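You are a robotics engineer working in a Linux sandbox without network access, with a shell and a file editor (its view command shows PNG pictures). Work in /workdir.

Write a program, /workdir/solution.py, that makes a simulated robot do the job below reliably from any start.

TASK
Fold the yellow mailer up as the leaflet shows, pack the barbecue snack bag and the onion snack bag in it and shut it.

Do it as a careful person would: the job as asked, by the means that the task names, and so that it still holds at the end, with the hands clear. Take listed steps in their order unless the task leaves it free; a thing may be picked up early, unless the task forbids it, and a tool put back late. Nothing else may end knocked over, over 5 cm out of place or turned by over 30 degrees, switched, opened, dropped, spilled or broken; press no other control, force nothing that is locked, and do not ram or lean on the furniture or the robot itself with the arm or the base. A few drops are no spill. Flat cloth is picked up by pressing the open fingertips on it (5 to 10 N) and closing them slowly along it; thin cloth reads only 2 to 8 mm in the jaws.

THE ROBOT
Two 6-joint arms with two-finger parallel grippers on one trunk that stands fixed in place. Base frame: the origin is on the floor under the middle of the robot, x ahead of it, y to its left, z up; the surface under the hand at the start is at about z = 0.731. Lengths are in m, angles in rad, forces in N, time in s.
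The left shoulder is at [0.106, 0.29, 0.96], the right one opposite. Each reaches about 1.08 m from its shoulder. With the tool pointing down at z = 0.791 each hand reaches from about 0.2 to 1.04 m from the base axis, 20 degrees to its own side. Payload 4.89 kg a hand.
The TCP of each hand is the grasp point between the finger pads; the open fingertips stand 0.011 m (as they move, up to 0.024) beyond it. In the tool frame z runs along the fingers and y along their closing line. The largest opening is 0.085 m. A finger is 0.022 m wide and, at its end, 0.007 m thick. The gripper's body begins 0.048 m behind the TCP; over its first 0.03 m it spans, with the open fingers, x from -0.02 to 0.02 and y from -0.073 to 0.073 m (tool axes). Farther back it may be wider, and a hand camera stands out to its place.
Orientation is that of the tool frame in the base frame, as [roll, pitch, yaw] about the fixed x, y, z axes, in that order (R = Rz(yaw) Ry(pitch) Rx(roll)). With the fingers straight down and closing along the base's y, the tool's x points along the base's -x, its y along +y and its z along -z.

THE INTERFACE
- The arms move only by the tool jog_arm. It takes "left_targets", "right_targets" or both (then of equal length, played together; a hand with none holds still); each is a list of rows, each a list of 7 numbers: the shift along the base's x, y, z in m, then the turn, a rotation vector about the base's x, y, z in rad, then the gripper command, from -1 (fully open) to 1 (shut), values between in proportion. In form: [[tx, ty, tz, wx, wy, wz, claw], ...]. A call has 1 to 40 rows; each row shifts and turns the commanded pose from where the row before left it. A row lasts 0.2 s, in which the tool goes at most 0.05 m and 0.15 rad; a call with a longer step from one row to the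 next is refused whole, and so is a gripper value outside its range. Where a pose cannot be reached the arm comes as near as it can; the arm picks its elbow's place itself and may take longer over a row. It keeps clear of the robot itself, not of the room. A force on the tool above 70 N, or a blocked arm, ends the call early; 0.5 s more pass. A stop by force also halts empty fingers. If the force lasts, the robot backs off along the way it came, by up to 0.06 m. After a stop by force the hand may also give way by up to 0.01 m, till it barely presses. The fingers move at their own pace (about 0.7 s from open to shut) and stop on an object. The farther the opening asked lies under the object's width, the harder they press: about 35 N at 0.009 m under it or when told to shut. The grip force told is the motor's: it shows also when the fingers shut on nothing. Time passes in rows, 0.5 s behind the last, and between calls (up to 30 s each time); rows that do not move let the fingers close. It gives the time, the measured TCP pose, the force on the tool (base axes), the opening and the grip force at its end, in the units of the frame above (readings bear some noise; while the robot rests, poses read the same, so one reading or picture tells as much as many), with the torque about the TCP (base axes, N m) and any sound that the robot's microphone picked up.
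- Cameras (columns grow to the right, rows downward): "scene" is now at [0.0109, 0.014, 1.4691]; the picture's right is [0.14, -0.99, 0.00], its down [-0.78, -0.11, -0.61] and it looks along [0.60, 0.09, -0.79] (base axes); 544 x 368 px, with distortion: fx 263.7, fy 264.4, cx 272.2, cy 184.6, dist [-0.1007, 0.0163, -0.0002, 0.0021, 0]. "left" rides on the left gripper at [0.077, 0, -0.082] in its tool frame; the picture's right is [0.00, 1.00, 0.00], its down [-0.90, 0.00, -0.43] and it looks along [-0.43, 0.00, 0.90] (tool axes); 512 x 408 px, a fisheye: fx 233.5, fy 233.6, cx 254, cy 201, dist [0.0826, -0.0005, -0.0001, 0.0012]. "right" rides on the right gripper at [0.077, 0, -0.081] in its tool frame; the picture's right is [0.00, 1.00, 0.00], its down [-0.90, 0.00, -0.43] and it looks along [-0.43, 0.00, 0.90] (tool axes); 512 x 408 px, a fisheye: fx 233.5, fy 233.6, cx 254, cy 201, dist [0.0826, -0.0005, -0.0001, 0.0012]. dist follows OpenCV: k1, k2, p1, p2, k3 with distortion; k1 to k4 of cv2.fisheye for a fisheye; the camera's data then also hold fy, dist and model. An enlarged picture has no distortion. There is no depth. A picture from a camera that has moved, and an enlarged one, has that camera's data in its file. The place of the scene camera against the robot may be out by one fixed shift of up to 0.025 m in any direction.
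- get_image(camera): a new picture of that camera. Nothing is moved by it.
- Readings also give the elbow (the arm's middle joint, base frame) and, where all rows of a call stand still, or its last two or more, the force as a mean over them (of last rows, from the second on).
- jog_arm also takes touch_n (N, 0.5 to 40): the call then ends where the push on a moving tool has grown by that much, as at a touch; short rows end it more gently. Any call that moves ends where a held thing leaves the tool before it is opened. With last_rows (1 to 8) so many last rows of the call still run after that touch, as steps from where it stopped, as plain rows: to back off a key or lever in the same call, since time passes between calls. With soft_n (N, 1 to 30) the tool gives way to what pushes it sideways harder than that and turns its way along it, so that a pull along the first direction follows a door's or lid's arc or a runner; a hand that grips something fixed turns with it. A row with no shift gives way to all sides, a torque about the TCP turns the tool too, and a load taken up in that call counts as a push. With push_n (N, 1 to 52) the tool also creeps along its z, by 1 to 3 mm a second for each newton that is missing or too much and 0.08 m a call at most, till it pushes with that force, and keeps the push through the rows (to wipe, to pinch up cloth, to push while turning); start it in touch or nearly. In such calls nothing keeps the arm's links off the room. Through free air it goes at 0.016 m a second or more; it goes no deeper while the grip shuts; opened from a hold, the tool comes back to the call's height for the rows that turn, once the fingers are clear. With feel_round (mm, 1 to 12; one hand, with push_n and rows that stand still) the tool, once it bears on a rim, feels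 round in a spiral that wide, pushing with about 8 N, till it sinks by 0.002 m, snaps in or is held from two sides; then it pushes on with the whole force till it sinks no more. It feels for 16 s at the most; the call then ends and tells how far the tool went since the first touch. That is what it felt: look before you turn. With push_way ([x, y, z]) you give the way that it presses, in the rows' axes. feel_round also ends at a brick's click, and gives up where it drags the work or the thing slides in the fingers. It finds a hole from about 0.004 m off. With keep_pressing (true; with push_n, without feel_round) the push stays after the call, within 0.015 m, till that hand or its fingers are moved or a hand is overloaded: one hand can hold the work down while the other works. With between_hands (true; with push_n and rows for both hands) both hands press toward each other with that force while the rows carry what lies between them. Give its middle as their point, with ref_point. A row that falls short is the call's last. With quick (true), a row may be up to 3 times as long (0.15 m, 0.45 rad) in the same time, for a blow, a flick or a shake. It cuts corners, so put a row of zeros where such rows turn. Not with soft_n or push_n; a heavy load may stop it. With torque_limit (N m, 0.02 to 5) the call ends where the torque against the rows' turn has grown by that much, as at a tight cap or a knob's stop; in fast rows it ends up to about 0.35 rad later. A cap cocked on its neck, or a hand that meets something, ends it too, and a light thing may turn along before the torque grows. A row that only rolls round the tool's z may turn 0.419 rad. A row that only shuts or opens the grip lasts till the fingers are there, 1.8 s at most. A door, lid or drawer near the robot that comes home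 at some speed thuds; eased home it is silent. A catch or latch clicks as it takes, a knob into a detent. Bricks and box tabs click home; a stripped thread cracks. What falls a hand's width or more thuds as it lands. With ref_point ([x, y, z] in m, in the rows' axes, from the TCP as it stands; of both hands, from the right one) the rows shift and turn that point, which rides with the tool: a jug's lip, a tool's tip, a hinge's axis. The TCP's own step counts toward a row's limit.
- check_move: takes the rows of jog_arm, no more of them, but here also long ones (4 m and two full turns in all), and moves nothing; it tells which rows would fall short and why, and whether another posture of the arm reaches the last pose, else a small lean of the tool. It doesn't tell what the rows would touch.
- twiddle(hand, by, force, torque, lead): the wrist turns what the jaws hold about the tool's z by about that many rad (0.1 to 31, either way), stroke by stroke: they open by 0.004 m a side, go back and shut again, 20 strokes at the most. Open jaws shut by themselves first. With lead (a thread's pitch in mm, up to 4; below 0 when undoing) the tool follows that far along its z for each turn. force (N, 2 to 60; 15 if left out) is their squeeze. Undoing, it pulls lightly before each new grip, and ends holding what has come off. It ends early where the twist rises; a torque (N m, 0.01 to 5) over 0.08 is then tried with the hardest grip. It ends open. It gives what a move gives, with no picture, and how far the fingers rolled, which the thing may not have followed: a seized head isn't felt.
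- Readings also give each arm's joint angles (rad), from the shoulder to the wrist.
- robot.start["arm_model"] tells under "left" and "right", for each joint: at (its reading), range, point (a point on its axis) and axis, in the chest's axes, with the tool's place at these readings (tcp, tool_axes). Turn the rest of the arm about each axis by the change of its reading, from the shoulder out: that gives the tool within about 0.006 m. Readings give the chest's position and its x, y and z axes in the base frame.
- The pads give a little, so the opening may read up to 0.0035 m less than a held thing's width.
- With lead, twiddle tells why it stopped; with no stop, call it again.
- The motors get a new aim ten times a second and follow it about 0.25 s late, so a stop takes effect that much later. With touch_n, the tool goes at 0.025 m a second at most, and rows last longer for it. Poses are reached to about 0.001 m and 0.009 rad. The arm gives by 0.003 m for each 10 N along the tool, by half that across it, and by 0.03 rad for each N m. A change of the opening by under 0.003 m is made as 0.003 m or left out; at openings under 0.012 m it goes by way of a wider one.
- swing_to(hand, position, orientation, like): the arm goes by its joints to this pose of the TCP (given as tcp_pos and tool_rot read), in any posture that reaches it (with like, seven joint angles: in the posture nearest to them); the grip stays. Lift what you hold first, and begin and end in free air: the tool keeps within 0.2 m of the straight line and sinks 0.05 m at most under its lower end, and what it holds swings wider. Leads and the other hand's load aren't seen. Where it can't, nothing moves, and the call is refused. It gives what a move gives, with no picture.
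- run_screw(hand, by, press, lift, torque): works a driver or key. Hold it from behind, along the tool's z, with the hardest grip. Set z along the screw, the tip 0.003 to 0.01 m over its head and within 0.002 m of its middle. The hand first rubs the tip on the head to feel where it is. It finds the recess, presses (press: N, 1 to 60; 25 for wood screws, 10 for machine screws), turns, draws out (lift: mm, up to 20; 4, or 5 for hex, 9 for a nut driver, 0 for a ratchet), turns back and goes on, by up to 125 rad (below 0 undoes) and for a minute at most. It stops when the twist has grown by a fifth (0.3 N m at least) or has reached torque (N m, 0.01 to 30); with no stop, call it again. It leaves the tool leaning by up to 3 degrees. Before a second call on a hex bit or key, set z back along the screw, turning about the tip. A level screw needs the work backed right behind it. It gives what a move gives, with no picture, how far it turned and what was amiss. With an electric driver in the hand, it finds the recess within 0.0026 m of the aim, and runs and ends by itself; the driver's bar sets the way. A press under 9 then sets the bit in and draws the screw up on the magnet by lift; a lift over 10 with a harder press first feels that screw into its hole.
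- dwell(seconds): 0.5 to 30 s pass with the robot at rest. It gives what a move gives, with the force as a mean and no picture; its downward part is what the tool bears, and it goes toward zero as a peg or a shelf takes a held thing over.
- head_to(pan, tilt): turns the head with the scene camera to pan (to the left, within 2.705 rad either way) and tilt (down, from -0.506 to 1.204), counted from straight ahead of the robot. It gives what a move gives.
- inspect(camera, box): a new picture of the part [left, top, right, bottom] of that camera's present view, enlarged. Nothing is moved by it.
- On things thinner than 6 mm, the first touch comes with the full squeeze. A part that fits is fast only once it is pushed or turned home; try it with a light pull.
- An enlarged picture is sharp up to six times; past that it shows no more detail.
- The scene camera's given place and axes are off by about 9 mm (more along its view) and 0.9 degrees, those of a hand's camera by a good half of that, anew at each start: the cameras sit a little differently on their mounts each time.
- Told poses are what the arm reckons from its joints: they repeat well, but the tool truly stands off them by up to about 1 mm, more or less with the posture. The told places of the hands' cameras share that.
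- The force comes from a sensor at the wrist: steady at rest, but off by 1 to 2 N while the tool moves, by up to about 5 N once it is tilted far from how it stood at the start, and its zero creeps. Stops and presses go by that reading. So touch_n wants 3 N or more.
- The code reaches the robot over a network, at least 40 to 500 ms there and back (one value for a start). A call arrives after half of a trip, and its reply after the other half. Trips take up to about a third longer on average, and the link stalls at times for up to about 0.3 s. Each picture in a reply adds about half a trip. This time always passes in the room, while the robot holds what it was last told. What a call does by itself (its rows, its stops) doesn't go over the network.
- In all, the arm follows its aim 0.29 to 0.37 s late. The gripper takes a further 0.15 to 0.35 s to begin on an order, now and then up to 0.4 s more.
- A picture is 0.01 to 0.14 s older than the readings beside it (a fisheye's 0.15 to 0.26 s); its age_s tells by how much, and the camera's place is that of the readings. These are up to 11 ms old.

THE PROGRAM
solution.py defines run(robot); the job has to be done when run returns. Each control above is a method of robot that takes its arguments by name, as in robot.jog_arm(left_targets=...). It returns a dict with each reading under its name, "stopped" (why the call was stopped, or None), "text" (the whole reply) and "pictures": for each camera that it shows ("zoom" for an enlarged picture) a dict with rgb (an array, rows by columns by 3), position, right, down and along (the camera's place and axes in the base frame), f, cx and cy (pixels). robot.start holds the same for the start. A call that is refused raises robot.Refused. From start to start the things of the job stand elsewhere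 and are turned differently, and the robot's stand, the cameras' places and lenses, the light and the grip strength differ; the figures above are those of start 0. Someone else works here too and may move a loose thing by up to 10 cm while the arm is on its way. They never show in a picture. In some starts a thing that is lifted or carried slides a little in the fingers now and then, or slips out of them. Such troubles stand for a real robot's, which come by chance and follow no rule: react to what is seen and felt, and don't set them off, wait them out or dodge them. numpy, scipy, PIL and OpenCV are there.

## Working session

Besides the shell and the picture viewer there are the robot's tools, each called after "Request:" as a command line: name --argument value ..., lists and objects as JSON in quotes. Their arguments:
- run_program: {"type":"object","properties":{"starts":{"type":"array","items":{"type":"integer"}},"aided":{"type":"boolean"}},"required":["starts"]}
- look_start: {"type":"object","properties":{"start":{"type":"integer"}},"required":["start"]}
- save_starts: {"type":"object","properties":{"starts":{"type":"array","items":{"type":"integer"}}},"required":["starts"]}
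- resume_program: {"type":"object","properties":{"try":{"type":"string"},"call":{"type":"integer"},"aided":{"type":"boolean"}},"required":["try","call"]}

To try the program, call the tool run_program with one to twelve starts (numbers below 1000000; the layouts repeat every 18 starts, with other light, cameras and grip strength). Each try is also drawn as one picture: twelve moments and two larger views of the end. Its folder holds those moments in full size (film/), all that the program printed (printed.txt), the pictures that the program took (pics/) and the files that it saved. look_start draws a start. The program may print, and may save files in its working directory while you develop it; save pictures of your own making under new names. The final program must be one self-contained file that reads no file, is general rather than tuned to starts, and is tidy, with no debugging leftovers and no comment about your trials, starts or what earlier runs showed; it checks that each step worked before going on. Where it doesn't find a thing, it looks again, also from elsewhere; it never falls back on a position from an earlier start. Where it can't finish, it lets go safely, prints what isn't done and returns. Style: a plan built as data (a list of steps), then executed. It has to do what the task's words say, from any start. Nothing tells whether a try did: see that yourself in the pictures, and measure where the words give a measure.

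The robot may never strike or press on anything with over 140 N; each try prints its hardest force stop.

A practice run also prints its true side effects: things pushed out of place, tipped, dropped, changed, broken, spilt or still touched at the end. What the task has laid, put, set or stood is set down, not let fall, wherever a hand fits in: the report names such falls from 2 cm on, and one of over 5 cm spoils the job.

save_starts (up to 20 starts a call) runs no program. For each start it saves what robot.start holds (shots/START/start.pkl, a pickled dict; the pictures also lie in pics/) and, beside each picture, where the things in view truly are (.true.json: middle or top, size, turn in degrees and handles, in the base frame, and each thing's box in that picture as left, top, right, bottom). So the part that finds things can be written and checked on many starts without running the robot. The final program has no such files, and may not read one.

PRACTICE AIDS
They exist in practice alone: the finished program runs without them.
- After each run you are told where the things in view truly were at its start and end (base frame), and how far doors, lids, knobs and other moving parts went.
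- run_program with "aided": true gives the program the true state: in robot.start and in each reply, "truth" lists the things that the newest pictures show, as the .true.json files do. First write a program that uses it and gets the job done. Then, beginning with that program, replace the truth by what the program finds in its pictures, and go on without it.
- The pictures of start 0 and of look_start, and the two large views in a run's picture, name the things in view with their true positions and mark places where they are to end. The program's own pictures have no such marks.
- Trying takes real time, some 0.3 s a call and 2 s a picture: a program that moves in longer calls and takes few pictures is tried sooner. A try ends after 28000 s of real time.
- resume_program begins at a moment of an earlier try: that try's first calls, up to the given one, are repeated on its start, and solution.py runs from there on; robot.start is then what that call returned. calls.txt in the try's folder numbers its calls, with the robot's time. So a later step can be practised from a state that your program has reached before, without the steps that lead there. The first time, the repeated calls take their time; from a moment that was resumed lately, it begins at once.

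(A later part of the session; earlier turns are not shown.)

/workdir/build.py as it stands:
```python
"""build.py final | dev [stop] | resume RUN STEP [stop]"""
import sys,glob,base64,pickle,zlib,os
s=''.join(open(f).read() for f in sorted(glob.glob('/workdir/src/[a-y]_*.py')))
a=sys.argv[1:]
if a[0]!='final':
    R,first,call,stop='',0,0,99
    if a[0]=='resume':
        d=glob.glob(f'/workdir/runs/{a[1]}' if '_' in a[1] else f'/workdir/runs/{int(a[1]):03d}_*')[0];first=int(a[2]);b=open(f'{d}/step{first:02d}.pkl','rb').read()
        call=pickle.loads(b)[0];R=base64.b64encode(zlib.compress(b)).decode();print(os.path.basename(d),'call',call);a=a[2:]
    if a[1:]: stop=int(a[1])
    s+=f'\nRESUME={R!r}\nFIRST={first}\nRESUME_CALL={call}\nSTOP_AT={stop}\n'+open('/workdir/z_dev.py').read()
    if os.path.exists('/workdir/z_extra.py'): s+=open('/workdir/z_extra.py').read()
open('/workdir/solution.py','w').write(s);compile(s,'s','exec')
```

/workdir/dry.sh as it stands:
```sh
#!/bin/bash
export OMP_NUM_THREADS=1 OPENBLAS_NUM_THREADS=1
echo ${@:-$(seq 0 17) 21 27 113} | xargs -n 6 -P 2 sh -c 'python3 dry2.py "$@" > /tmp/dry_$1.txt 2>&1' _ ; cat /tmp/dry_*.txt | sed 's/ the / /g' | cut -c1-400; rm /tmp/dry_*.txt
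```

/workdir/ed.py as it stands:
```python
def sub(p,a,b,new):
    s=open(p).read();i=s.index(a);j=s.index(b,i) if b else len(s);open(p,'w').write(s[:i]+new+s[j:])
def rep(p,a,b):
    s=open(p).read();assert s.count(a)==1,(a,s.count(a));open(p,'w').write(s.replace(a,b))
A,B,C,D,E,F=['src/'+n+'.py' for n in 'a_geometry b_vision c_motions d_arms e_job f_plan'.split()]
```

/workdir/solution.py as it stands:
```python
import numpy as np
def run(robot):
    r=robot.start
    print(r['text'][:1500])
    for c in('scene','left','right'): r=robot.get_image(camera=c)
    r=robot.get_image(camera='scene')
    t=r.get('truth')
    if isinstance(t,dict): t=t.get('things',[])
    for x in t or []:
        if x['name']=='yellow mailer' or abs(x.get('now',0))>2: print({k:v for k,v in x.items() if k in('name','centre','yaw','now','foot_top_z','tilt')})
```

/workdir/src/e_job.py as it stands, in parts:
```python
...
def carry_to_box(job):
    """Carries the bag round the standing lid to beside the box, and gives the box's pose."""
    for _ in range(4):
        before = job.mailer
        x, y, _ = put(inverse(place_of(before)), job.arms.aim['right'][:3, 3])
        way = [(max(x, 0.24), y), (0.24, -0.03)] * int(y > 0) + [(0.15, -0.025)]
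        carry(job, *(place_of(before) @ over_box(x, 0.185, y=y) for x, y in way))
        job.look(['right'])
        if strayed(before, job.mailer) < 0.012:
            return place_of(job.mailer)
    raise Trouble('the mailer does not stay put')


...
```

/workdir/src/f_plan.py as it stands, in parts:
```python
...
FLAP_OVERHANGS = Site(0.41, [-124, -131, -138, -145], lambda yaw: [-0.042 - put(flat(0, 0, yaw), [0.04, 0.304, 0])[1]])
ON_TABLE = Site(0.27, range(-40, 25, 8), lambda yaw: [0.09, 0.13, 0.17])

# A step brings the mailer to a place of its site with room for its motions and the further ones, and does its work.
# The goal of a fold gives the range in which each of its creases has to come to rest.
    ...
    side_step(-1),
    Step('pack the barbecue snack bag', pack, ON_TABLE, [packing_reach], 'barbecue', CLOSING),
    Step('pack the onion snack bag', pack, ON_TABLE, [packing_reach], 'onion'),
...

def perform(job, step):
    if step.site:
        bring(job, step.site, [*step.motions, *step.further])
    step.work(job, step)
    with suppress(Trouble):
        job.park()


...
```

```bash
cd /workdir && cp -r src /tmp/src_before && ./dry.sh $(seq 1000 1023) | paste - - | cut -c1-250 > /tmp/before.txt; python3 - <<'EOF'
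exec(open('ed.py').read())
rep(E,"way = [(max(x, 0.24), y), (0.24, -0.03)] * int(y > 0) + [(0.15, -0.025)]","way = [(max(x, 0.22), y), (0.2, 0.0)] * int(y > 0) + [(0.15, -0.02)]")
rep(F,"lambda yaw: [0.09, 0.13, 0.17])\n","lambda yaw: [0.09, 0.13, 0.17])\nWELL_INSIDE = Site(0.27, range(-32, 25, 8), lambda yaw: np.linspace(max(0.09, 0.07 - 0.003 * yaw), 0.17, 3))\n")
s=open(F).read();i=s.index("    Step('pack the barbecue");j=s.index("def perform")
open(F,'w').write(s[:i]+s[i:j].replace('ON_TABLE','WELL_INSIDE')+s[j:])
EOF
cat /tmp/before.txt; ./dry.sh | paste - - | cut -c1-250; ./dry.sh $(seq 1000 1023) | paste - - | cut -c1-250
```

```text
1000 634s [e0.47 m0.63,0.17] 5 raise front wa:act1 arms15/23 5 	   edge -0.036 gap 0.42 y 0.09 yaw -24 hy 0.19
1001 597s [e0.45 m0.64,-0.03] 3  	   edge -0.006 gap 0.45 y 0.09 yaw -16 hy 0.15
1002 608s [e0.42 m0.62,0.07] 4  	   edge 0.091 gap 0.54 y 0.09 yaw 16 hy 0.15
1003 633s [e0.40 m0.57,0.01] 5  	   edge -0.036 gap 0.42 y 0.09 yaw -24 hy 0.18
1004 614s [e0.31 m0.51,-0.03] 4 raise front wa:act3 r joint 7; raise front wa:act3 r trunk 1; raise back wal:act2 l joint -10; raise back wal:act2 l trunk -32; raise back wal:act3 r joint -1; raise back wal:act3 r trunk -16; raise back wal:act3 l joi
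1005 672s [e0.30 m0.58,0.34] 7 raise front wa:act3 arms2/23 -28; raise front wa:act3 arms1/23 -17; raise front wa:act3 arms0/23 5; raise back wal:act3 r trunk 3 0.32,0.10,0 | 0.50,0.21,-138 | 0.51,0.17,8 | | 0.48,0.09,16 | 0.54,0.09,8 | 0.42,0.13,24 
1006 616s [e0.43 m0.59,0.17] 4  	   edge -0.036 gap 0.42 y 0.09 yaw -24 hy 0.20
1007 625s [e0.38 m0.53,0.27] 5  	   edge 0.074 gap 0.36 y 0.17 yaw -16 hy 0.14
1008 627s [e0.39 m0.52,0.23] 5  	   edge 0.074 gap 0.33 y 0.17 yaw -16 hy 0.22
1009 625s [e0.36 m0.50,0.03] 5  	   edge 0.034 gap 0.36 y 0.13 yaw -16 hy 0.18
1010 625s [e0.34 m0.56,0.14] 5  	   edge 0.089 gap 0.48 y 0.13 yaw 8 hy 0.12
1011 630s [e0.39 m0.62,0.13] 5  	   edge 0.085 gap 0.42 y 0.09 yaw 8 hy 0.15
1012 629s [e0.41 m0.56,0.27] 5  	   edge -0.024 gap 0.36 y 0.13 yaw -32 hy 0.17
1013 598s [e0.47 m0.65,-0.08] 3  	   edge -0.006 gap 0.42 y 0.09 yaw -16 hy 0.24
1014 613s [e0.45 m0.63,0.19] 4  	   edge -0.064 gap 0.36 y 0.09 yaw -32 hy 0.15
1015 621s [e0.44 m0.57,0.17] 5  	   edge 0.081 gap 0.45 y 0.09 yaw 8 hy 0.11
1016 612s [e0.42 m0.67,0.13] 4  	   edge -0.064 gap 0.39 y 0.09 yaw -32 hy 0.15
1017 675s [e0.54 m0.75,0.26] 8 raise back wal:act3 r joint -7 0.32,0.09,0 | 0.41,0.16,-124 | 0.39,0.09,8 | | 0.33,0.09,-8 | 0.36,0.09,16 | 0.27,0.09,-8 | | | 0.27,0.09,16 | 0.27,0.09,8 | | | |	   edge 0.026 gap 0.27 y 0.09 yaw 16 hy 0.21
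1018 615s [e0.48 m0.65,0.11] 4  	   edge -0.006 gap 0.48 y 0.09 yaw -16 hy 0.19
1019 630s [e0.39 m0.55,0.13] 5  	   edge 0.004 gap 0.48 y 0.13 yaw -24 hy 0.15
1020 606s [e0.47 m0.66,0.04] 4  	   edge 0.091 gap 0.54 y 0.09 yaw 16 hy 0.15
1021 599s [e0.45 m0.60,-0.07] 3  	   edge -0.006 gap 0.54 y 0.09 yaw -16 hy 0.18
1022 692s [e0.36 m0.51,0.30] 9 raise back wal:park arms6/23 4 	   edge 0.044 gap 0.27 y 0.17 yaw -24 hy 0.15
1023 671s [e0.35 m0.64,0.33] 7 raise front wa:act3 arms3/23 -4 0.32,0.09,0 | 0.44,0.23,-145 | 0.36,0.13,-8 | | 0.45,0.09,24 | 0.54,0.09,8 | 0.42,0.13,24 | | 0.36,0.09,-8 | | | | | |	   edge 0.026 gap 0.36 y 0.09 yaw -8 hy 0.12
0 629s [e0.39 m0.52,0.26] 5  	   edge 0.108 gap 0.30 y 0.17 yaw -16 hy 0.22
1 624s [e0.45 m0.58,0.19] 5  	   edge 0.060 gap 0.33 y 0.14 yaw -24 hy 0.18
2 599s [e0.51 m0.69,-0.05] 4  	   edge 0.089 gap 0.54 y 0.09 yaw 16 hy 0.12
3 621s [e0.54 m0.74,-0.02] 5  	   edge 0.091 gap 0.45 y 0.09 yaw 16 hy 0.15
4 623s [e0.50 m0.64,0.33] 5  	   edge 0.060 gap 0.30 y 0.14 yaw -24 hy 0.17
5 626s [e0.45 m0.58,0.21] 5  	   edge 0.128 gap 0.33 y 0.17 yaw -8 hy 0.24
12 602s [e0.50 m0.68,-0.01] 4  	   edge 0.091 gap 0.54 y 0.09 yaw 16 hy 0.15
13 607s [e0.48 m0.65,0.03] 4  	   edge 0.056 gap 0.42 y 0.12 yaw -16 hy 0.18
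14 642s [e0.37 m0.52,0.27] 6 right back ear:act2 r room 7 	   edge 0.088 gap 0.30 y 0.17 yaw -24 hy 0.15
15 602s [e0.43 m0.64,0.02] 4  	   edge 0.091 gap 0.54 y 0.09 yaw 16 hy 0.12
16 610s [e0.46 m0.62,0.06] 4  	   edge 0.056 gap 0.42 y 0.12 yaw -16 hy 0.20
17 625s [e0.37 m0.52,0.23] 5  	   edge 0.108 gap 0.36 y 0.17 yaw -16 hy 0.14
21 630s [e0.34 m0.58,0.17] 5  	   edge 0.109 gap 0.39 y 0.13 yaw 0 hy 0.15
27 621s [e0.54 m0.71,0.07] 5  	   edge 0.052 gap 0.39 y 0.09 yaw -8 hy 0.21
113 617s [e0.55 m0.69,0.13] 5  	   edge 0.056 gap 0.36 y 0.12 yaw -16 hy 0.24
6 624s [e0.53 m0.71,0.14] 5  	   edge 0.056 gap 0.39 y 0.12 yaw -16 hy 0.15
7 627s [e0.37 m0.51,0.19] 5  	   edge 0.080 gap 0.42 y 0.13 yaw -8 hy 0.11
8 655s [e0.53 m0.79,0.19] 7  	   edge 0.052 gap 0.36 y 0.09 yaw -8 hy 0.15
9 629s [e0.39 m0.58,0.20] 5  	   edge 0.060 gap 0.33 y 0.14 yaw -24 hy 0.21
10 649s [e0.46 m0.62,0.14] 6  	   edge 0.060 gap 0.42 y 0.14 yaw -24 hy 0.19
11 626s [e0.44 m0.59,0.27] 5  	   edge 0.060 gap 0.39 y 0.14 yaw -24 hy 0.15
1000 649s [e0.47 m0.63,0.17] 6 raise front wa:act1 arms15/23 5 	   edge 0.060 gap 0.39 y 0.14 yaw -24 hy 0.19
1001 613s [e0.45 m0.64,-0.03] 4  	   edge 0.056 gap 0.45 y 0.12 yaw -16 hy 0.15
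1002 607s [e0.42 m0.62,0.07] 4  	   edge 0.091 gap 0.54 y 0.09 yaw 16 hy 0.15
1003 650s [e0.40 m0.57,0.01] 6  	   edge 0.060 gap 0.42 y 0.14 yaw -24 hy 0.18
1004 613s [e0.31 m0.51,-0.03] 4 raise front wa:act3 r joint 7; raise front wa:act3 r trunk 1; raise back wal:act2 l joint -10; raise back wal:act2 l trunk -32; raise back wal:act3 r joint -1; raise back wal:act3 r trunk -16; raise back wal:act3 l joi
1005 671s [e0.30 m0.58,0.34] 7 raise front wa:act3 arms2/23 -28; raise front wa:act3 arms1/23 -17; raise front wa:act3 arms0/23 5; raise back wal:act3 r trunk 3 0.32,0.10,0 | 0.50,0.21,-138 | 0.51,0.17,8 | | 0.48,0.09,16 | 0.54,0.09,8 | 0.42,0.13,24 
1006 632s [e0.43 m0.59,0.17] 5  	   edge 0.060 gap 0.42 y 0.14 yaw -24 hy 0.20
1007 625s [e0.38 m0.53,0.27] 5  	   edge 0.108 gap 0.36 y 0.17 yaw -16 hy 0.14
1008 626s [e0.39 m0.52,0.23] 5  	   edge 0.108 gap 0.33 y 0.17 yaw -16 hy 0.22
1009 624s [e0.36 m0.50,0.03] 5  	   edge 0.082 gap 0.39 y 0.14 yaw -16 hy 0.18
1010 625s [e0.34 m0.56,0.14] 5  	   edge 0.089 gap 0.48 y 0.13 yaw 8 hy 0.12
1011 630s [e0.39 m0.62,0.13] 5  	   edge 0.087 gap 0.42 y 0.09 yaw 8 hy 0.15
1012 627s [e0.41 m0.56,0.27] 5  	   edge 0.060 gap 0.36 y 0.14 yaw -24 hy 0.17
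1013 614s [e0.47 m0.65,-0.08] 4  	   edge 0.056 gap 0.42 y 0.12 yaw -16 hy 0.24
1014 628s [e0.45 m0.63,0.19] 5  	   edge 0.060 gap 0.36 y 0.14 yaw -24 hy 0.15
1015 621s [e0.44 m0.57,0.17] 5  	   edge 0.081 gap 0.45 y 0.09 yaw 8 hy 0.11
1016 628s [e0.42 m0.67,0.13] 5  	   edge 0.060 gap 0.39 y 0.14 yaw -24 hy 0.15
1017 674s [e0.54 m0.75,0.26] 8 raise back wal:act3 r joint -7 0.32,0.09,0 | 0.41,0.16,-124 | 0.39,0.09,8 | | 0.33,0.09,-8 | 0.36,0.09,16 | 0.27,0.09,-8 | | | 0.27,0.09,16 | 0.27,0.09,8 | | | |	   edge 0.048 gap 0.27 y 0.09 yaw 16 hy 0.21
1018 631s [e0.48 m0.65,0.11] 5  	   edge 0.056 gap 0.45 y 0.12 yaw -16 hy 0.19
1019 630s [e0.39 m0.55,0.13] 5  	   edge 0.060 gap 0.51 y 0.14 yaw -24 hy 0.15
1020 606s [e0.47 m0.66,0.04] 4  	   edge 0.091 gap 0.54 y 0.09 yaw 16 hy 0.15
1021 614s [e0.45 m0.60,-0.07] 4  	   edge 0.056 gap 0.54 y 0.12 yaw -16 hy 0.18
1022 691s [e0.36 m0.51,0.30] 9 raise back wal:park arms6/23 4 	   edge 0.088 gap 0.27 y 0.17 yaw -24 hy 0.15
1023 671s [e0.35 m0.64,0.33] 7 raise front wa:act3 arms3/23 -4 0.32,0.09,0 | 0.44,0.23,-145 | 0.36,0.13,-8 | | 0.45,0.09,24 | 0.54,0.09,8 | 0.42,0.13,24 | | 0.36,0.09,-8 | | | | | |	   edge 0.052 gap 0.36 y 0.09 yaw -8 hy 0.12
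```

```bash
cd /workdir && python3 build.py final && awk 'length>120' solution.py; python3 -m pyflakes solution.py 2>/dev/null; diff old/solution_080.py solution.py
```

```text
733,735c733,734
<     outside, inside = (raised(lifting(0, depth), -0.004) for depth in (-0.02, 0.026))
<     return [move('left', [raised(outside, 0.14), raised(outside, 0.05)], 0),
<             move('left', [outside, inside], speed=0.07),
---
>     above, below = (pose([0, 0.011, -0.004]) @ lifting(0, depth) for depth in (-0.02, 0.026))
>     return [move('left', [raised(above, 0.14), raised(above, 0.05)], 0), move('left', [above, below], speed=0.07),
1359c1358
<     for _ in range(7):
---
>     for shifts in range(7):
1370c1369
<         if on_site and room(job.table @ now) > room(goal) - 0.006:
---
>         if on_site and room(job.table @ now) > room(goal) - 0.006 - 0.003 * shifts:
1390,1392c1389,1391
<         inside = plane_grid(pocket_pose(job.holder, s) @ UPRIGHT, -0.024, 0.025, 0.06, 0.095, 0.002)
<         red, green, blue = np.moveaxis(np.log(view.colours(inside, job.holder) + 6), -1, 0)
<         return np.mean(3 * red - 2 * green - blue)
---
>         inside = plane_grid(pocket_pose(job.holder, s) @ pose([0, 0, 0.075]), -0.022, 0.023, -0.009, 0.0095, 0.001)
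>         red, green, _ = np.moveaxis(np.log(view.colours(inside, job.holder) + 6), -1, 0)
>         return np.median(red - green)
1505c1504
<         way = [(max(x, 0.24), y), (0.24, -0.03)] * int(y > 0) + [(0.15, -0.025)]
---
>         way = [(max(x, 0.22), y), (0.2, 0.0)] * int(y > 0) + [(0.15, -0.02)]
1600a1600
> WELL_INSIDE = Site(0.27, range(-32, 25, 8), lambda yaw: np.linspace(max(0.09, 0.07 - 0.003 * yaw), 0.17, 3))
1647,1652c1647,1652
<     Step('pack the barbecue snack bag', pack, ON_TABLE, [packing_reach], 'barbecue', CLOSING),
<     Step('pack the onion snack bag', pack, ON_TABLE, [packing_reach], 'onion'),
<     Step('fold the right wing in', fold, ON_TABLE, [hold_lid_low, fold_first_wing], {'right wing': SQUARE}),
<     Step('fold the tuck flap over', fold, ON_TABLE, [hold_lid_low, fold_flap], {'flap': (55, 80)}),
<     Step('fold the left wing in', fold, ON_TABLE, [hold_flap, fold_second_wing], {'left wing': SQUARE}),
<     Step('shut the lid', fold, ON_TABLE, [pin_rim, shut_lid], {'lid': (80, 97), 'flap': (78, 125)}),
---
>     Step('pack the barbecue snack bag', pack, WELL_INSIDE, [packing_reach], 'barbecue', CLOSING),
>     Step('pack the onion snack bag', pack, WELL_INSIDE, [packing_reach], 'onion'),
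>     Step('fold the right wing in', fold, WELL_INSIDE, [hold_lid_low, fold_first_wing], {'right wing': SQUARE}),
>     Step('fold the tuck flap over', fold, WELL_INSIDE, [hold_lid_low, fold_flap], {'flap': (55, 80)}),
>     Step('fold the left wing in', fold, WELL_INSIDE, [hold_flap, fold_second_wing], {'left wing': SQUARE}),
>     Step('shut the lid', fold, WELL_INSIDE, [pin_rim, shut_lid], {'lid': (80, 97), 'flap': (78, 125)}),
```

Request:
run_program --starts '[210,211,212,213,214,215,216,217,218,219]'

```text
start 210: the program ran to its end; ended at 818 s after 364 calls; force stops 0; side effects: none; picture: runs/084_start210/film.png
truly, at the start (base frame, m): yellow mailer middle [0.679, -0.007, 0.727], turned -142.0 degrees; barbecue snack bag middle [0.609, -0.357, 0.793], turned 64.0 degrees; yellow mailer inside top [0.681, -0.011, 0.728], turned -142.0 degrees; onion snack bag middle [0.55, -0.328, 0.793], turned 64.0 degrees; wooden bag holder middle [0.579, -0.342, 0.75], turned 64.0 degrees; yellow mailer left front ear middle [0.709, 0.13, 0.727], turned to -0.0 degrees (shut 90.0, open 0.0); yellow mailer front wall middle [0.623, 0.065, 0.727], turned to 0.0 degrees (shut 90.0, open 0.0); bag spout middle [0.716, -0.564, 0.759], turned -103.0 degrees; yellow mailer left outer wall middle [0.775, 0.067, 0.727], turned to -0.0 degrees (shut 90.0, open 0.0); yellow mailer left wall top middle [0.806, 0.091, 0.727], turned to 0.0 degrees (shut 90.0, open 0.0); yellow mailer right lid wing middle [0.708, -0.216, 0.727], turned to 0.0 degrees (shut 90.0, open 0.0); yellow mailer right inner wall middle [0.522, -0.128, 0.727], turned to 0.0 degrees (shut 90.0, open 0.0); yellow mailer right front ear middle [0.538, -0.002, 0.727], turned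 to -0.0 degrees (shut 90.0, open 0.0); yellow mailer left inner wall middle [0.836, 0.114, 0.727], turned to 0.0 degrees (shut 90.0, open 0.0); yellow mailer right back ear middle [0.648, -0.145, 0.727], turned to 0.0 degrees (shut 90.0, open 0.0); yellow mailer right wall top middle [0.552, -0.105, 0.727], turned to 0.0 degrees (shut 90.0, open 0.0)
truly, at the end (base frame, m): yellow mailer middle [0.646, 0.205, 0.727], turned -90.0 degrees; wooden bag holder middle [0.579, -0.342, 0.75], turned 64.0 degrees; yellow mailer left wall top middle [0.645, 0.289, 0.799], turned to 88.4 degrees (shut 90.0, open 0.0); yellow mailer left outer wall middle [0.645, 0.291, 0.763], turned to 89.6 degrees (shut 90.0, open 0.0); yellow mailer left lid wing middle [0.646, 0.283, 0.77], turned to 89.2 degrees (shut 90.0, open 0.0); yellow mailer left inner wall middle [0.646, 0.286, 0.764], turned to 91.1 degrees (shut 90.0, open 0.0); yellow mailer left front ear middle [0.614, 0.288, 0.762], turned to 89.5 degrees (shut 90.0, open 0.0); yellow mailer lid middle [0.646, 0.205, 0.797], turned to 91.1 degrees (shut 90.0, open 0.0); yellow mailer back wall middle [0.701, 0.205, 0.763], turned to 91.1 degrees (shut 90.0, open 0.0); yellow mailer tuck flap middle [0.591, 0.205, 0.762], turned to 88.6 degrees (shut 90.0, open 0.0); yellow mailer front wall middle [0.589, 0.205, 0.763], turned to 89.3 degrees (shut 90.0, open 0.0); bag spout middle [0.716, -0.564, 0.759], turned -103.0 degrees; yellow mailer right wall top middle [0.646, 0.121, 0.799], turned to 88.2 degrees (shut 90.0, open 0.0); yellow mailer right lid wing middle [0.647, 0.127, 0.77], turned to 89.3 degrees (shut 90.0, open 0.0); yellow mailer right inner wall middle [0.646, 0.124, 0.764], turned to 91.2 degrees (shut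 90.0, open 0.0); yellow mailer right outer wall middle [0.646, 0.119, 0.763], turned to 89.6 degrees (shut 90.0, open 0.0)
truly, parts that move: yellow mailer left front ear turns from 90 (shut) to 0 (open) degrees: -0 at the start, -27.7 to 149.4 on the way, 89.5 at the end; yellow mailer front wall turns from 90 (shut) to 0 (open) degrees: 0 at the start, 0 to 150.3 on the way, 89.3 at the end; yellow mailer left outer wall turns from 90 (shut) to 0 (open) degrees: -0 at the start, -0 to 90.3 on the way, 89.6 at the end; yellow mailer left wall top turns from 90 (shut) to 0 (open) degrees: 0 at the start, 0 to 104.1 on the way, 88.4 at the end; yellow mailer right lid wing turns from 90 (shut) to 0 (open) degrees: 0 at the start, -0.2 to 155.3 on the way, 89.3 at the end; yellow mailer right inner wall turns from 90 (shut) to 0 (open) degrees: 0 at the start, 0 to 105.1 on the way, 91.2 at the end; yellow mailer right front ear turns from 90 (shut) to 0 (open) degrees: -0 at the start, -27.7 to 145.8 on the way, 89.5 at the end; yellow mailer left inner wall turns from 90 (shut) to 0 (open) degrees: 0 at the start, 0 to 105.4 on the way, 91.1 at the end
The mailer is folded up, packed and shut.

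start 211: the program ran to its end; ended at 772 s after 375 calls; force stops 0; side effects: none; picture: runs/084_start211/film.png
truly, at the start (base frame, m): yellow mailer middle [0.649, 0.031, 0.731], turned -105.0 degrees; barbecue snack bag middle [0.675, -0.269, 0.797], turned 85.0 degrees; yellow mailer inside top [0.653, 0.03, 0.732], turned -105.0 degrees; onion snack bag middle [0.609, -0.263, 0.797], turned 85.0 degrees; yellow mailer left front ear middle [0.589, 0.158, 0.731], turned to -0.0 degrees (shut 90.0, open 0.0); wooden bag holder middle [0.642, -0.266, 0.754], turned 85.0 degrees; yellow mailer front wall middle [0.561, 0.054, 0.731], turned to 0.0 degrees (shut 90.0, open 0.0); yellow mailer left outer wall middle [0.68, 0.149, 0.731], turned to -0.0 degrees (shut 90.0, open 0.0); yellow mailer left wall top middle [0.689, 0.186, 0.731], turned to 0.0 degrees (shut 90.0, open 0.0); yellow mailer right inner wall middle [0.599, -0.161, 0.731], turned to 0.0 degrees (shut 90.0, open 0.0); bag spout middle [0.771, -0.448, 0.763], turned -96.0 degrees; yellow mailer left inner wall middle [0.699, 0.222, 0.731], turned to 0.0 degrees (shut 90.0, open 0.0); yellow mailer right wall top middle [0.609, -0.124, 0.731], turned to 0.0 degrees (shut 90.0, open 0.0); yellow mailer right front ear middle [0.535, -0.051, 0.731], turned to -0.0 degrees (shut 90.0, open 0.0); yellow mailer left back ear middle [0.764, 0.113, 0.731], turned to 0.0 degrees (shut 90.0, open 0.0); yellow mailer right outer wall middle [0.619, -0.087, 0.731], turned to -0.0 degrees (shut 90.0, open 0.0)
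truly, at the end (base frame, m): wooden bag holder middle [0.642, -0.266, 0.754], turned 85.0 degrees; yellow mailer left wall top middle [0.658, 0.241, 0.803], turned to 89.0 degrees (shut 90.0, open 0.0); yellow mailer left front ear middle [0.629, 0.253, 0.766], turned to 89.5 degrees (shut 90.0, open 0.0); yellow mailer left outer wall middle [0.659, 0.243, 0.768], turned to 89.6 degrees (shut 90.0, open 0.0); yellow mailer left lid wing middle [0.656, 0.235, 0.774], turned to 89.2 degrees (shut 90.0, open 0.0); yellow mailer left inner wall middle [0.657, 0.238, 0.768], turned to 90.4 degrees (shut 90.0, open 0.0); yellow mailer right wall top middle [0.591, 0.087, 0.803], turned to 88.8 degrees (shut 90.0, open 0.0); yellow mailer lid middle [0.625, 0.164, 0.801], turned to 91.1 degrees (shut 90.0, open 0.0); yellow mailer front wall middle [0.573, 0.186, 0.767], turned to 89.3 degrees (shut 90.0, open 0.0); yellow mailer tuck flap middle [0.575, 0.186, 0.766], turned to 88.6 degrees (shut 90.0, open 0.0); yellow mailer right outer wall middle [0.59, 0.085, 0.768], turned to 89.6 degrees (shut 90.0, open 0.0); yellow mailer right lid wing middle [0.594, 0.092, 0.774], turned to 89.3 degrees (shut 90.0, open 0.0); yellow mailer right inner wall middle [0.592, 0.09, 0.768], turned to 90.7 degrees (shut 90.0, open 0.0); yellow mailer right front ear middle [0.562, 0.1, 0.766], turned to 89.5 degrees (shut 90.0, open 0.0); bag spout middle [0.771, -0.448, 0.763], turned -96.0 degrees; yellow mailer back wall middle [0.675, 0.142, 0.767], turned to 91.1 degrees (shut 90.0, open 0.0)
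truly, parts that move: yellow mailer left front ear turns from 90 (shut) to 0 (open) degrees: -0 at the start, -27.7 to 147.3 on the way, 89.5 at the end; yellow mailer front wall turns from 90 (shut) to 0 (open) degrees: 0 at the start, 0 to 149.6 on the way, 89.3 at the end; yellow mailer left outer wall turns from 90 (shut) to 0 (open) degrees: -0 at the start, -0 to 90.3 on the way, 89.6 at the end; yellow mailer left wall top turns from 90 (shut) to 0 (open) degrees: 0 at the start, 0 to 104.2 on the way, 89 at the end; yellow mailer right inner wall turns from 90 (shut) to 0 (open) degrees: 0 at the start, 0 to 101.6 on the way, 90.7 at the end; yellow mailer left inner wall turns from 90 (shut) to 0 (open) degrees: 0 at the start, 0 to 96 on the way, 90.4 at the end; yellow mailer right wall top turns from 90 (shut) to 0 (open) degrees: 0 at the start, 0 to 99.6 on the way, 88.8 at the end; yellow mailer right front ear turns from 90 (shut) to 0 (open) degrees: -0 at the start, -27.7 to 142.7 on the way, 89.5 at the end
The mailer is folded up, packed and shut.

start 212: the program ran to its end; ended at 957 s after 390 calls; force stops 0; side effects: none; picture: runs/084_start212/film.png
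truly, at the start (base frame, m): yellow mailer middle [0.515, 0.271, 0.734], turned -100.0 degrees; barbecue snack bag middle [0.529, -0.093, 0.799], turned -10.0 degrees; yellow mailer inside top [0.519, 0.271, 0.735], turned -100.0 degrees; onion snack bag middle [0.541, -0.028, 0.799], turned -10.0 degrees; yellow mailer left inner wall middle [0.55, 0.466, 0.734], turned to 0.0 degrees (shut 90.0, open 0.0); yellow mailer left wall top middle [0.544, 0.429, 0.734], turned to 0.0 degrees (shut 90.0, open 0.0); yellow mailer left back ear middle [0.623, 0.362, 0.734], turned to 0.0 degrees (shut 90.0, open 0.0); wooden bag holder middle [0.535, -0.061, 0.757], turned -10.0 degrees; yellow mailer left outer wall middle [0.537, 0.392, 0.734], turned to -0.0 degrees (shut 90.0, open 0.0); yellow mailer left lid wing middle [0.714, 0.342, 0.734], turned to 0.0 degrees (shut 90.0, open 0.0); yellow mailer left front ear middle [0.446, 0.394, 0.734], turned to -0.0 degrees (shut 90.0, open 0.0); yellow mailer back wall middle [0.606, 0.255, 0.734], turned to -0.0 degrees (shut 90.0, open 0.0); yellow mailer right inner wall middle [0.48, 0.077, 0.734], turned to 0.0 degrees (shut 90.0, open 0.0); bag spout middle [0.735, -0.201, 0.766], turned -81.0 degrees; yellow mailer right wall top middle [0.487, 0.114, 0.734], turned to 0.0 degrees (shut 90.0, open 0.0); yellow mailer lid middle [0.695, 0.239, 0.734], turned to 0.0 degrees (shut 90.0, open 0.0)
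truly, at the end (base frame, m): wooden bag holder middle [0.535, -0.061, 0.757], turned -10.0 degrees; yellow mailer right wall top middle [0.481, 0.163, 0.806], turned to 90.0 degrees (shut 90.0, open 0.0); yellow mailer left wall top middle [0.533, 0.323, 0.806], turned to 89.4 degrees (shut 90.0, open 0.0); yellow mailer right outer wall middle [0.481, 0.161, 0.77], turned to 89.6 degrees (shut 90.0, open 0.0); yellow mailer right lid wing middle [0.484, 0.169, 0.776], turned to 89.3 degrees (shut 90.0, open 0.0); yellow mailer right inner wall middle [0.482, 0.166, 0.77], turned to 89.5 degrees (shut 90.0, open 0.0); yellow mailer right front ear middle [0.452, 0.173, 0.768], turned to 89.5 degrees (shut 90.0, open 0.0); yellow mailer left lid wing middle [0.531, 0.317, 0.776], turned to 89.2 degrees (shut 90.0, open 0.0); yellow mailer left outer wall middle [0.533, 0.325, 0.77], turned to 89.6 degrees (shut 90.0, open 0.0); yellow mailer left inner wall middle [0.532, 0.32, 0.77], turned to 90.1 degrees (shut 90.0, open 0.0); yellow mailer front wall middle [0.453, 0.26, 0.769], turned to 89.3 degrees (shut 90.0, open 0.0); yellow mailer tuck flap middle [0.455, 0.26, 0.769], turned to 88.6 degrees (shut 90.0, open 0.0); yellow mailer lid middle [0.507, 0.243, 0.804], turned to 91.1 degrees (shut 90.0, open 0.0); bag spout middle [0.735, -0.201, 0.766], turned -81.0 degrees; yellow mailer back wall middle [0.56, 0.226, 0.77], turned to 91.0 degrees (shut 90.0, open 0.0); spacer sleeve middle [0.8, -0.261, 0.8], turned -81.0 degrees
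truly, parts that move: yellow mailer left inner wall turns from 90 (shut) to 0 (open) degrees: 0 at the start, 0 to 103.4 on the way, 90.1 at the end; yellow mailer left wall top turns from 90 (shut) to 0 (open) degrees: 0 at the start, 0 to 103.8 on the way, 89.4 at the end; yellow mailer left back ear turns from 90 (shut) to 0 (open) degrees: 0 at the start, -12.1 to 157.6 on the way, 89.5 at the end; yellow mailer left outer wall turns from 90 (shut) to 0 (open) degrees: -0 at the start, -0 to 90.4 on the way, 89.6 at the end; yellow mailer left lid wing turns from 90 (shut) to 0 (open) degrees: 0 at the start, 0 to 155.7 on the way, 89.2 at the end; yellow mailer left front ear turns from 90 (shut) to 0 (open) degrees: -0 at the start, -27.7 to 148.2 on the way, 89.5 at the end; yellow mailer back wall turns from 90 (shut) to 0 (open) degrees: -0 at the start, -0 to 146.5 on the way, 91 at the end; yellow mailer right inner wall turns from 90 (shut) to 0 (open) degrees: 0 at the start, 0 to 97.3 on the way, 89.5 at the end
pack the barbecue snack bag: the bag has slipped out
The mailer is folded up, packed and shut.

start 213: the program ran to its end; ended at 812 s after 373 calls; force stops 0; side effects: none; picture: runs/084_start213/film.png
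truly, at the start (base frame, m): yellow mailer middle [0.639, 0.017, 0.727], turned -149.0 degrees; barbecue snack bag middle [0.455, -0.348, 0.793], turned -156.0 degrees; yellow mailer inside top [0.641, 0.013, 0.728], turned -149.0 degrees; onion snack bag middle [0.483, -0.408, 0.793], turned -156.0 degrees; bag spout middle [0.636, -0.582, 0.759], turned -105.0 degrees; yellow mailer front wall middle [0.591, 0.095, 0.727], turned to 0.0 degrees (shut 90.0, open 0.0); yellow mailer right front ear middle [0.499, 0.038, 0.727], turned to -0.0 degrees (shut 90.0, open 0.0); yellow mailer right outer wall middle [0.534, -0.047, 0.727], turned to -0.0 degrees (shut 90.0, open 0.0); spacer sleeve middle [0.671, -0.664, 0.794], turned -105.0 degrees; yellow mailer right wall top middle [0.502, -0.066, 0.727], turned to 0.0 degrees (shut 90.0, open 0.0); yellow mailer left front ear middle [0.684, 0.15, 0.727], turned to -0.0 degrees (shut 90.0, open 0.0); wooden bag holder middle [0.469, -0.378, 0.75], turned -156.0 degrees; yellow mailer right inner wall middle [0.469, -0.086, 0.727], turned to 0.0 degrees (shut 90.0, open 0.0); yellow mailer back wall middle [0.687, -0.062, 0.727], turned to -0.0 degrees (shut 90.0, open 0.0); yellow mailer left outer wall middle [0.743, 0.08, 0.727], turned to -0.0 degrees (shut 90.0, open 0.0); yellow mailer right back ear middle [0.593, -0.117, 0.727], turned to 0.0 degrees (shut 90.0, open 0.0)
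truly, at the end (base frame, m): yellow mailer middle [0.59, 0.157, 0.727], turned -90.0 degrees; wooden bag holder middle [0.468, -0.376, 0.75], turned -156.0 degrees; yellow mailer left wall top middle [0.589, 0.241, 0.799], turned to 89.7 degrees (shut 90.0, open 0.0); yellow mailer left outer wall middle [0.589, 0.243, 0.763], turned to 89.6 degrees (shut 90.0, open 0.0); yellow mailer left lid wing middle [0.589, 0.235, 0.77], turned to 89.2 degrees (shut 90.0, open 0.0); yellow mailer left inner wall middle [0.589, 0.238, 0.764], turned to 89.7 degrees (shut 90.0, open 0.0); yellow mailer left front ear middle [0.557, 0.24, 0.762], turned to 89.5 degrees (shut 90.0, open 0.0); yellow mailer lid middle [0.589, 0.157, 0.797], turned to 91.1 degrees (shut 90.0, open 0.0); yellow mailer back wall middle [0.645, 0.157, 0.763], turned to 91.0 degrees (shut 90.0, open 0.0); yellow mailer tuck flap middle [0.535, 0.157, 0.762], turned to 88.6 degrees (shut 90.0, open 0.0); yellow mailer front wall middle [0.533, 0.157, 0.763], turned to 89.3 degrees (shut 90.0, open 0.0); bag spout middle [0.636, -0.582, 0.759], turned -105.0 degrees; yellow mailer right wall top middle [0.59, 0.073, 0.799], turned to 89.2 degrees (shut 90.0, open 0.0); yellow mailer right front ear middle [0.559, 0.073, 0.762], turned to 89.5 degrees (shut 90.0, open 0.0); yellow mailer right lid wing middle [0.591, 0.079, 0.77], turned to 89.3 degrees (shut 90.0, open 0.0); yellow mailer right outer wall middle [0.59, 0.071, 0.763], turned to 89.6 degrees (shut 90.0, open 0.0)
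truly, parts that move: yellow mailer front wall turns from 90 (shut) to 0 (open) degrees: 0 at the start, 0 to 150.1 on the way, 89.3 at the end; yellow mailer right front ear turns from 90 (shut) to 0 (open) degrees: -0 at the start, -27.7 to 146 on the way, 89.5 at the end; yellow mailer right outer wall turns from 90 (shut) to 0 (open) degrees: -0 at the start, -0 to 90.3 on the way, 89.6 at the end; yellow mailer right wall top turns from 90 (shut) to 0 (open) degrees: 0 at the start, 0 to 103.8 on the way, 89.2 at the end; yellow mailer left front ear turns from 90 (shut) to 0 (open) degrees: -0 at the start, -27.7 to 148.1 on the way, 89.5 at the end; yellow mailer right inner wall turns from 90 (shut) to 0 (open) degrees: 0 at the start, 0 to 106.7 on the way, 90.3 at the end; yellow mailer back wall turns from 90 (shut) to 0 (open) degrees: -0 at the start, -0 to 147.1 on the way, 91 at the end; yellow mailer left outer wall turns from 90 (shut) to 0 (open) degrees: -0 at the start, -0 to 90.3 on the way, 89.6 at the end
The mailer is folded up, packed and shut.

start 214: the program ran to its end; ended at 758 s after 399 calls; force stops 0; side effects: none; picture: runs/084_start214/film.png
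truly, at the start (base frame, m): yellow mailer middle [0.621, 0.063, 0.732], turned -23.0 degrees; barbecue snack bag middle [0.639, -0.293, 0.798], turned -58.0 degrees; yellow mailer inside top [0.623, 0.066, 0.733], turned -23.0 degrees; onion snack bag middle [0.695, -0.258, 0.798], turned -58.0 degrees; bag spout middle [0.797, -0.432, 0.764], turned -90.0 degrees; spacer sleeve middle [0.852, -0.502, 0.799], turned -90.0 degrees; yellow mailer left lid wing middle [0.597, 0.272, 0.732], turned to 0.0 degrees (shut 90.0, open 0.0); yellow mailer left back ear middle [0.557, 0.188, 0.732], turned to 0.0 degrees (shut 90.0, open 0.0); yellow mailer lid middle [0.693, 0.231, 0.732], turned to 0.0 degrees (shut 90.0, open 0.0); yellow mailer back wall middle [0.657, 0.147, 0.732], turned to -0.0 degrees (shut 90.0, open 0.0); wooden bag holder middle [0.667, -0.275, 0.755], turned -58.0 degrees; yellow mailer left outer wall middle [0.509, 0.11, 0.732], turned to -0.0 degrees (shut 90.0, open 0.0); yellow mailer tuck flap middle [0.727, 0.312, 0.732], turned to -0.0 degrees (shut 90.0, open 0.0); yellow mailer left wall top middle [0.474, 0.125, 0.732], turned to -0.0 degrees (shut 90.0, open 0.0); ring arm middle [0.773, -0.63, 0.739], turned 0.0 degrees; yellow mailer left inner wall middle [0.439, 0.14, 0.732], turned to -0.0 degrees (shut 90.0, open 0.0)
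truly, at the end (base frame, m): yellow mailer middle [0.587, 0.172, 0.732], turned -105.0 degrees; yellow mailer left wall top middle [0.608, 0.253, 0.804], turned to 89.2 degrees (shut 90.0, open 0.0); yellow mailer right wall top middle [0.566, 0.091, 0.804], turned to 88.6 degrees (shut 90.0, open 0.0); wooden bag holder middle [0.667, -0.275, 0.755], turned -58.0 degrees; yellow mailer left front ear middle [0.578, 0.261, 0.767], turned to 89.5 degrees (shut 90.0, open 0.0); yellow mailer left outer wall middle [0.609, 0.255, 0.768], turned to 89.6 degrees (shut 90.0, open 0.0); yellow mailer left lid wing middle [0.607, 0.246, 0.775], turned to 92.1 degrees (shut 90.0, open 0.0); yellow mailer left inner wall middle [0.608, 0.25, 0.769], turned to 90.3 degrees (shut 90.0, open 0.0); yellow mailer right outer wall middle [0.566, 0.089, 0.768], turned to 89.6 degrees (shut 90.0, open 0.0); yellow mailer right lid wing middle [0.568, 0.096, 0.775], turned to 89.3 degrees (shut 90.0, open 0.0); yellow mailer right inner wall middle [0.567, 0.094, 0.769], turned to 90.8 degrees (shut 90.0, open 0.0); yellow mailer right front ear middle [0.536, 0.099, 0.767], turned to 89.5 degrees (shut 90.0, open 0.0); yellow mailer lid middle [0.587, 0.172, 0.802], turned to 91.1 degrees (shut 90.0, open 0.0); yellow mailer front wall middle [0.533, 0.186, 0.768], turned to 89.3 degrees (shut 90.0, open 0.0); yellow mailer tuck flap middle [0.535, 0.186, 0.767], turned to 88.6 degrees (shut 90.0, open 0.0); yellow mailer back wall middle [0.641, 0.158, 0.768], turned to 91.1 degrees (shut 90.0, open 0.0)
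truly, parts that move: yellow mailer left lid wing turns from 90 (shut) to 0 (open) degrees: 0 at the start, -0.2 to 157.6 on the way, 92.1 at the end; yellow mailer left back ear turns from 90 (shut) to 0 (open) degrees: 0 at the start, -14 to 152.5 on the way, 89.5 at the end; yellow mailer lid turns from 90 (shut) to 0 (open) degrees: 0 at the start, -0.2 to 91.1 on the way, 91.1 at the end; yellow mailer back wall turns from 90 (shut) to 0 (open) degrees: -0 at the start, -0 to 147.4 on the way, 91.1 at the end; yellow mailer left outer wall turns from 90 (shut) to 0 (open) degrees: -0 at the start, -0 to 90.3 on the way, 89.6 at the end; yellow mailer tuck flap turns from 90 (shut) to 0 (open) degrees: -0 at the start, -0 to 115.8 on the way, 88.6 at the end; yellow mailer left wall top turns from 90 (shut) to 0 (open) degrees: -0 at the start, -0 to 103.9 on the way, 89.2 at the end; yellow mailer left inner wall turns from 90 (shut) to 0 (open) degrees: -0 at the start, -0 to 105.1 on the way, 90.3 at the end
pack the barbecue snack bag: the bag has slipped out
The mailer is folded up, packed and shut.

start 215: the program ran to its end; ended at 777 s after 401 calls; force stops 0; side effects: order barbecue was dropped, not set down; picture: runs/084_start215/film.png
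truly, at the start (base frame, m): yellow mailer middle [0.522, 0.227, 0.741], turned -92.0 degrees; barbecue snack bag middle [0.494, -0.138, 0.807], turned -59.0 degrees; yellow mailer inside top [0.526, 0.227, 0.742], turned -92.0 degrees; onion snack bag middle [0.551, -0.105, 0.807], turned -59.0 degrees; wooden bag holder middle [0.522, -0.122, 0.764], turned -59.0 degrees; yellow mailer left back ear middle [0.616, 0.333, 0.741], turned to 0.0 degrees (shut 90.0, open 0.0); yellow mailer left lid wing middle [0.709, 0.326, 0.741], turned to 0.0 degrees (shut 90.0, open 0.0); yellow mailer left outer wall middle [0.526, 0.349, 0.741], turned to -0.0 degrees (shut 90.0, open 0.0); yellow mailer left wall top middle [0.527, 0.388, 0.741], turned to 0.0 degrees (shut 90.0, open 0.0); yellow mailer left inner wall middle [0.529, 0.425, 0.741], turned to 0.0 degrees (shut 90.0, open 0.0); yellow mailer right inner wall middle [0.515, 0.029, 0.741], turned to 0.0 degrees (shut 90.0, open 0.0); yellow mailer back wall middle [0.614, 0.224, 0.741], turned to -0.0 degrees (shut 90.0, open 0.0); yellow mailer lid middle [0.705, 0.221, 0.741], turned to -0.0 degrees (shut 90.0, open 0.0); bag spout middle [0.722, -0.312, 0.773], turned -86.0 degrees; yellow mailer right wall top middle [0.517, 0.067, 0.741], turned to 0.0 degrees (shut 90.0, open 0.0); yellow mailer right back ear middle [0.609, 0.116, 0.741], turned to 0.0 degrees (shut 90.0, open 0.0)
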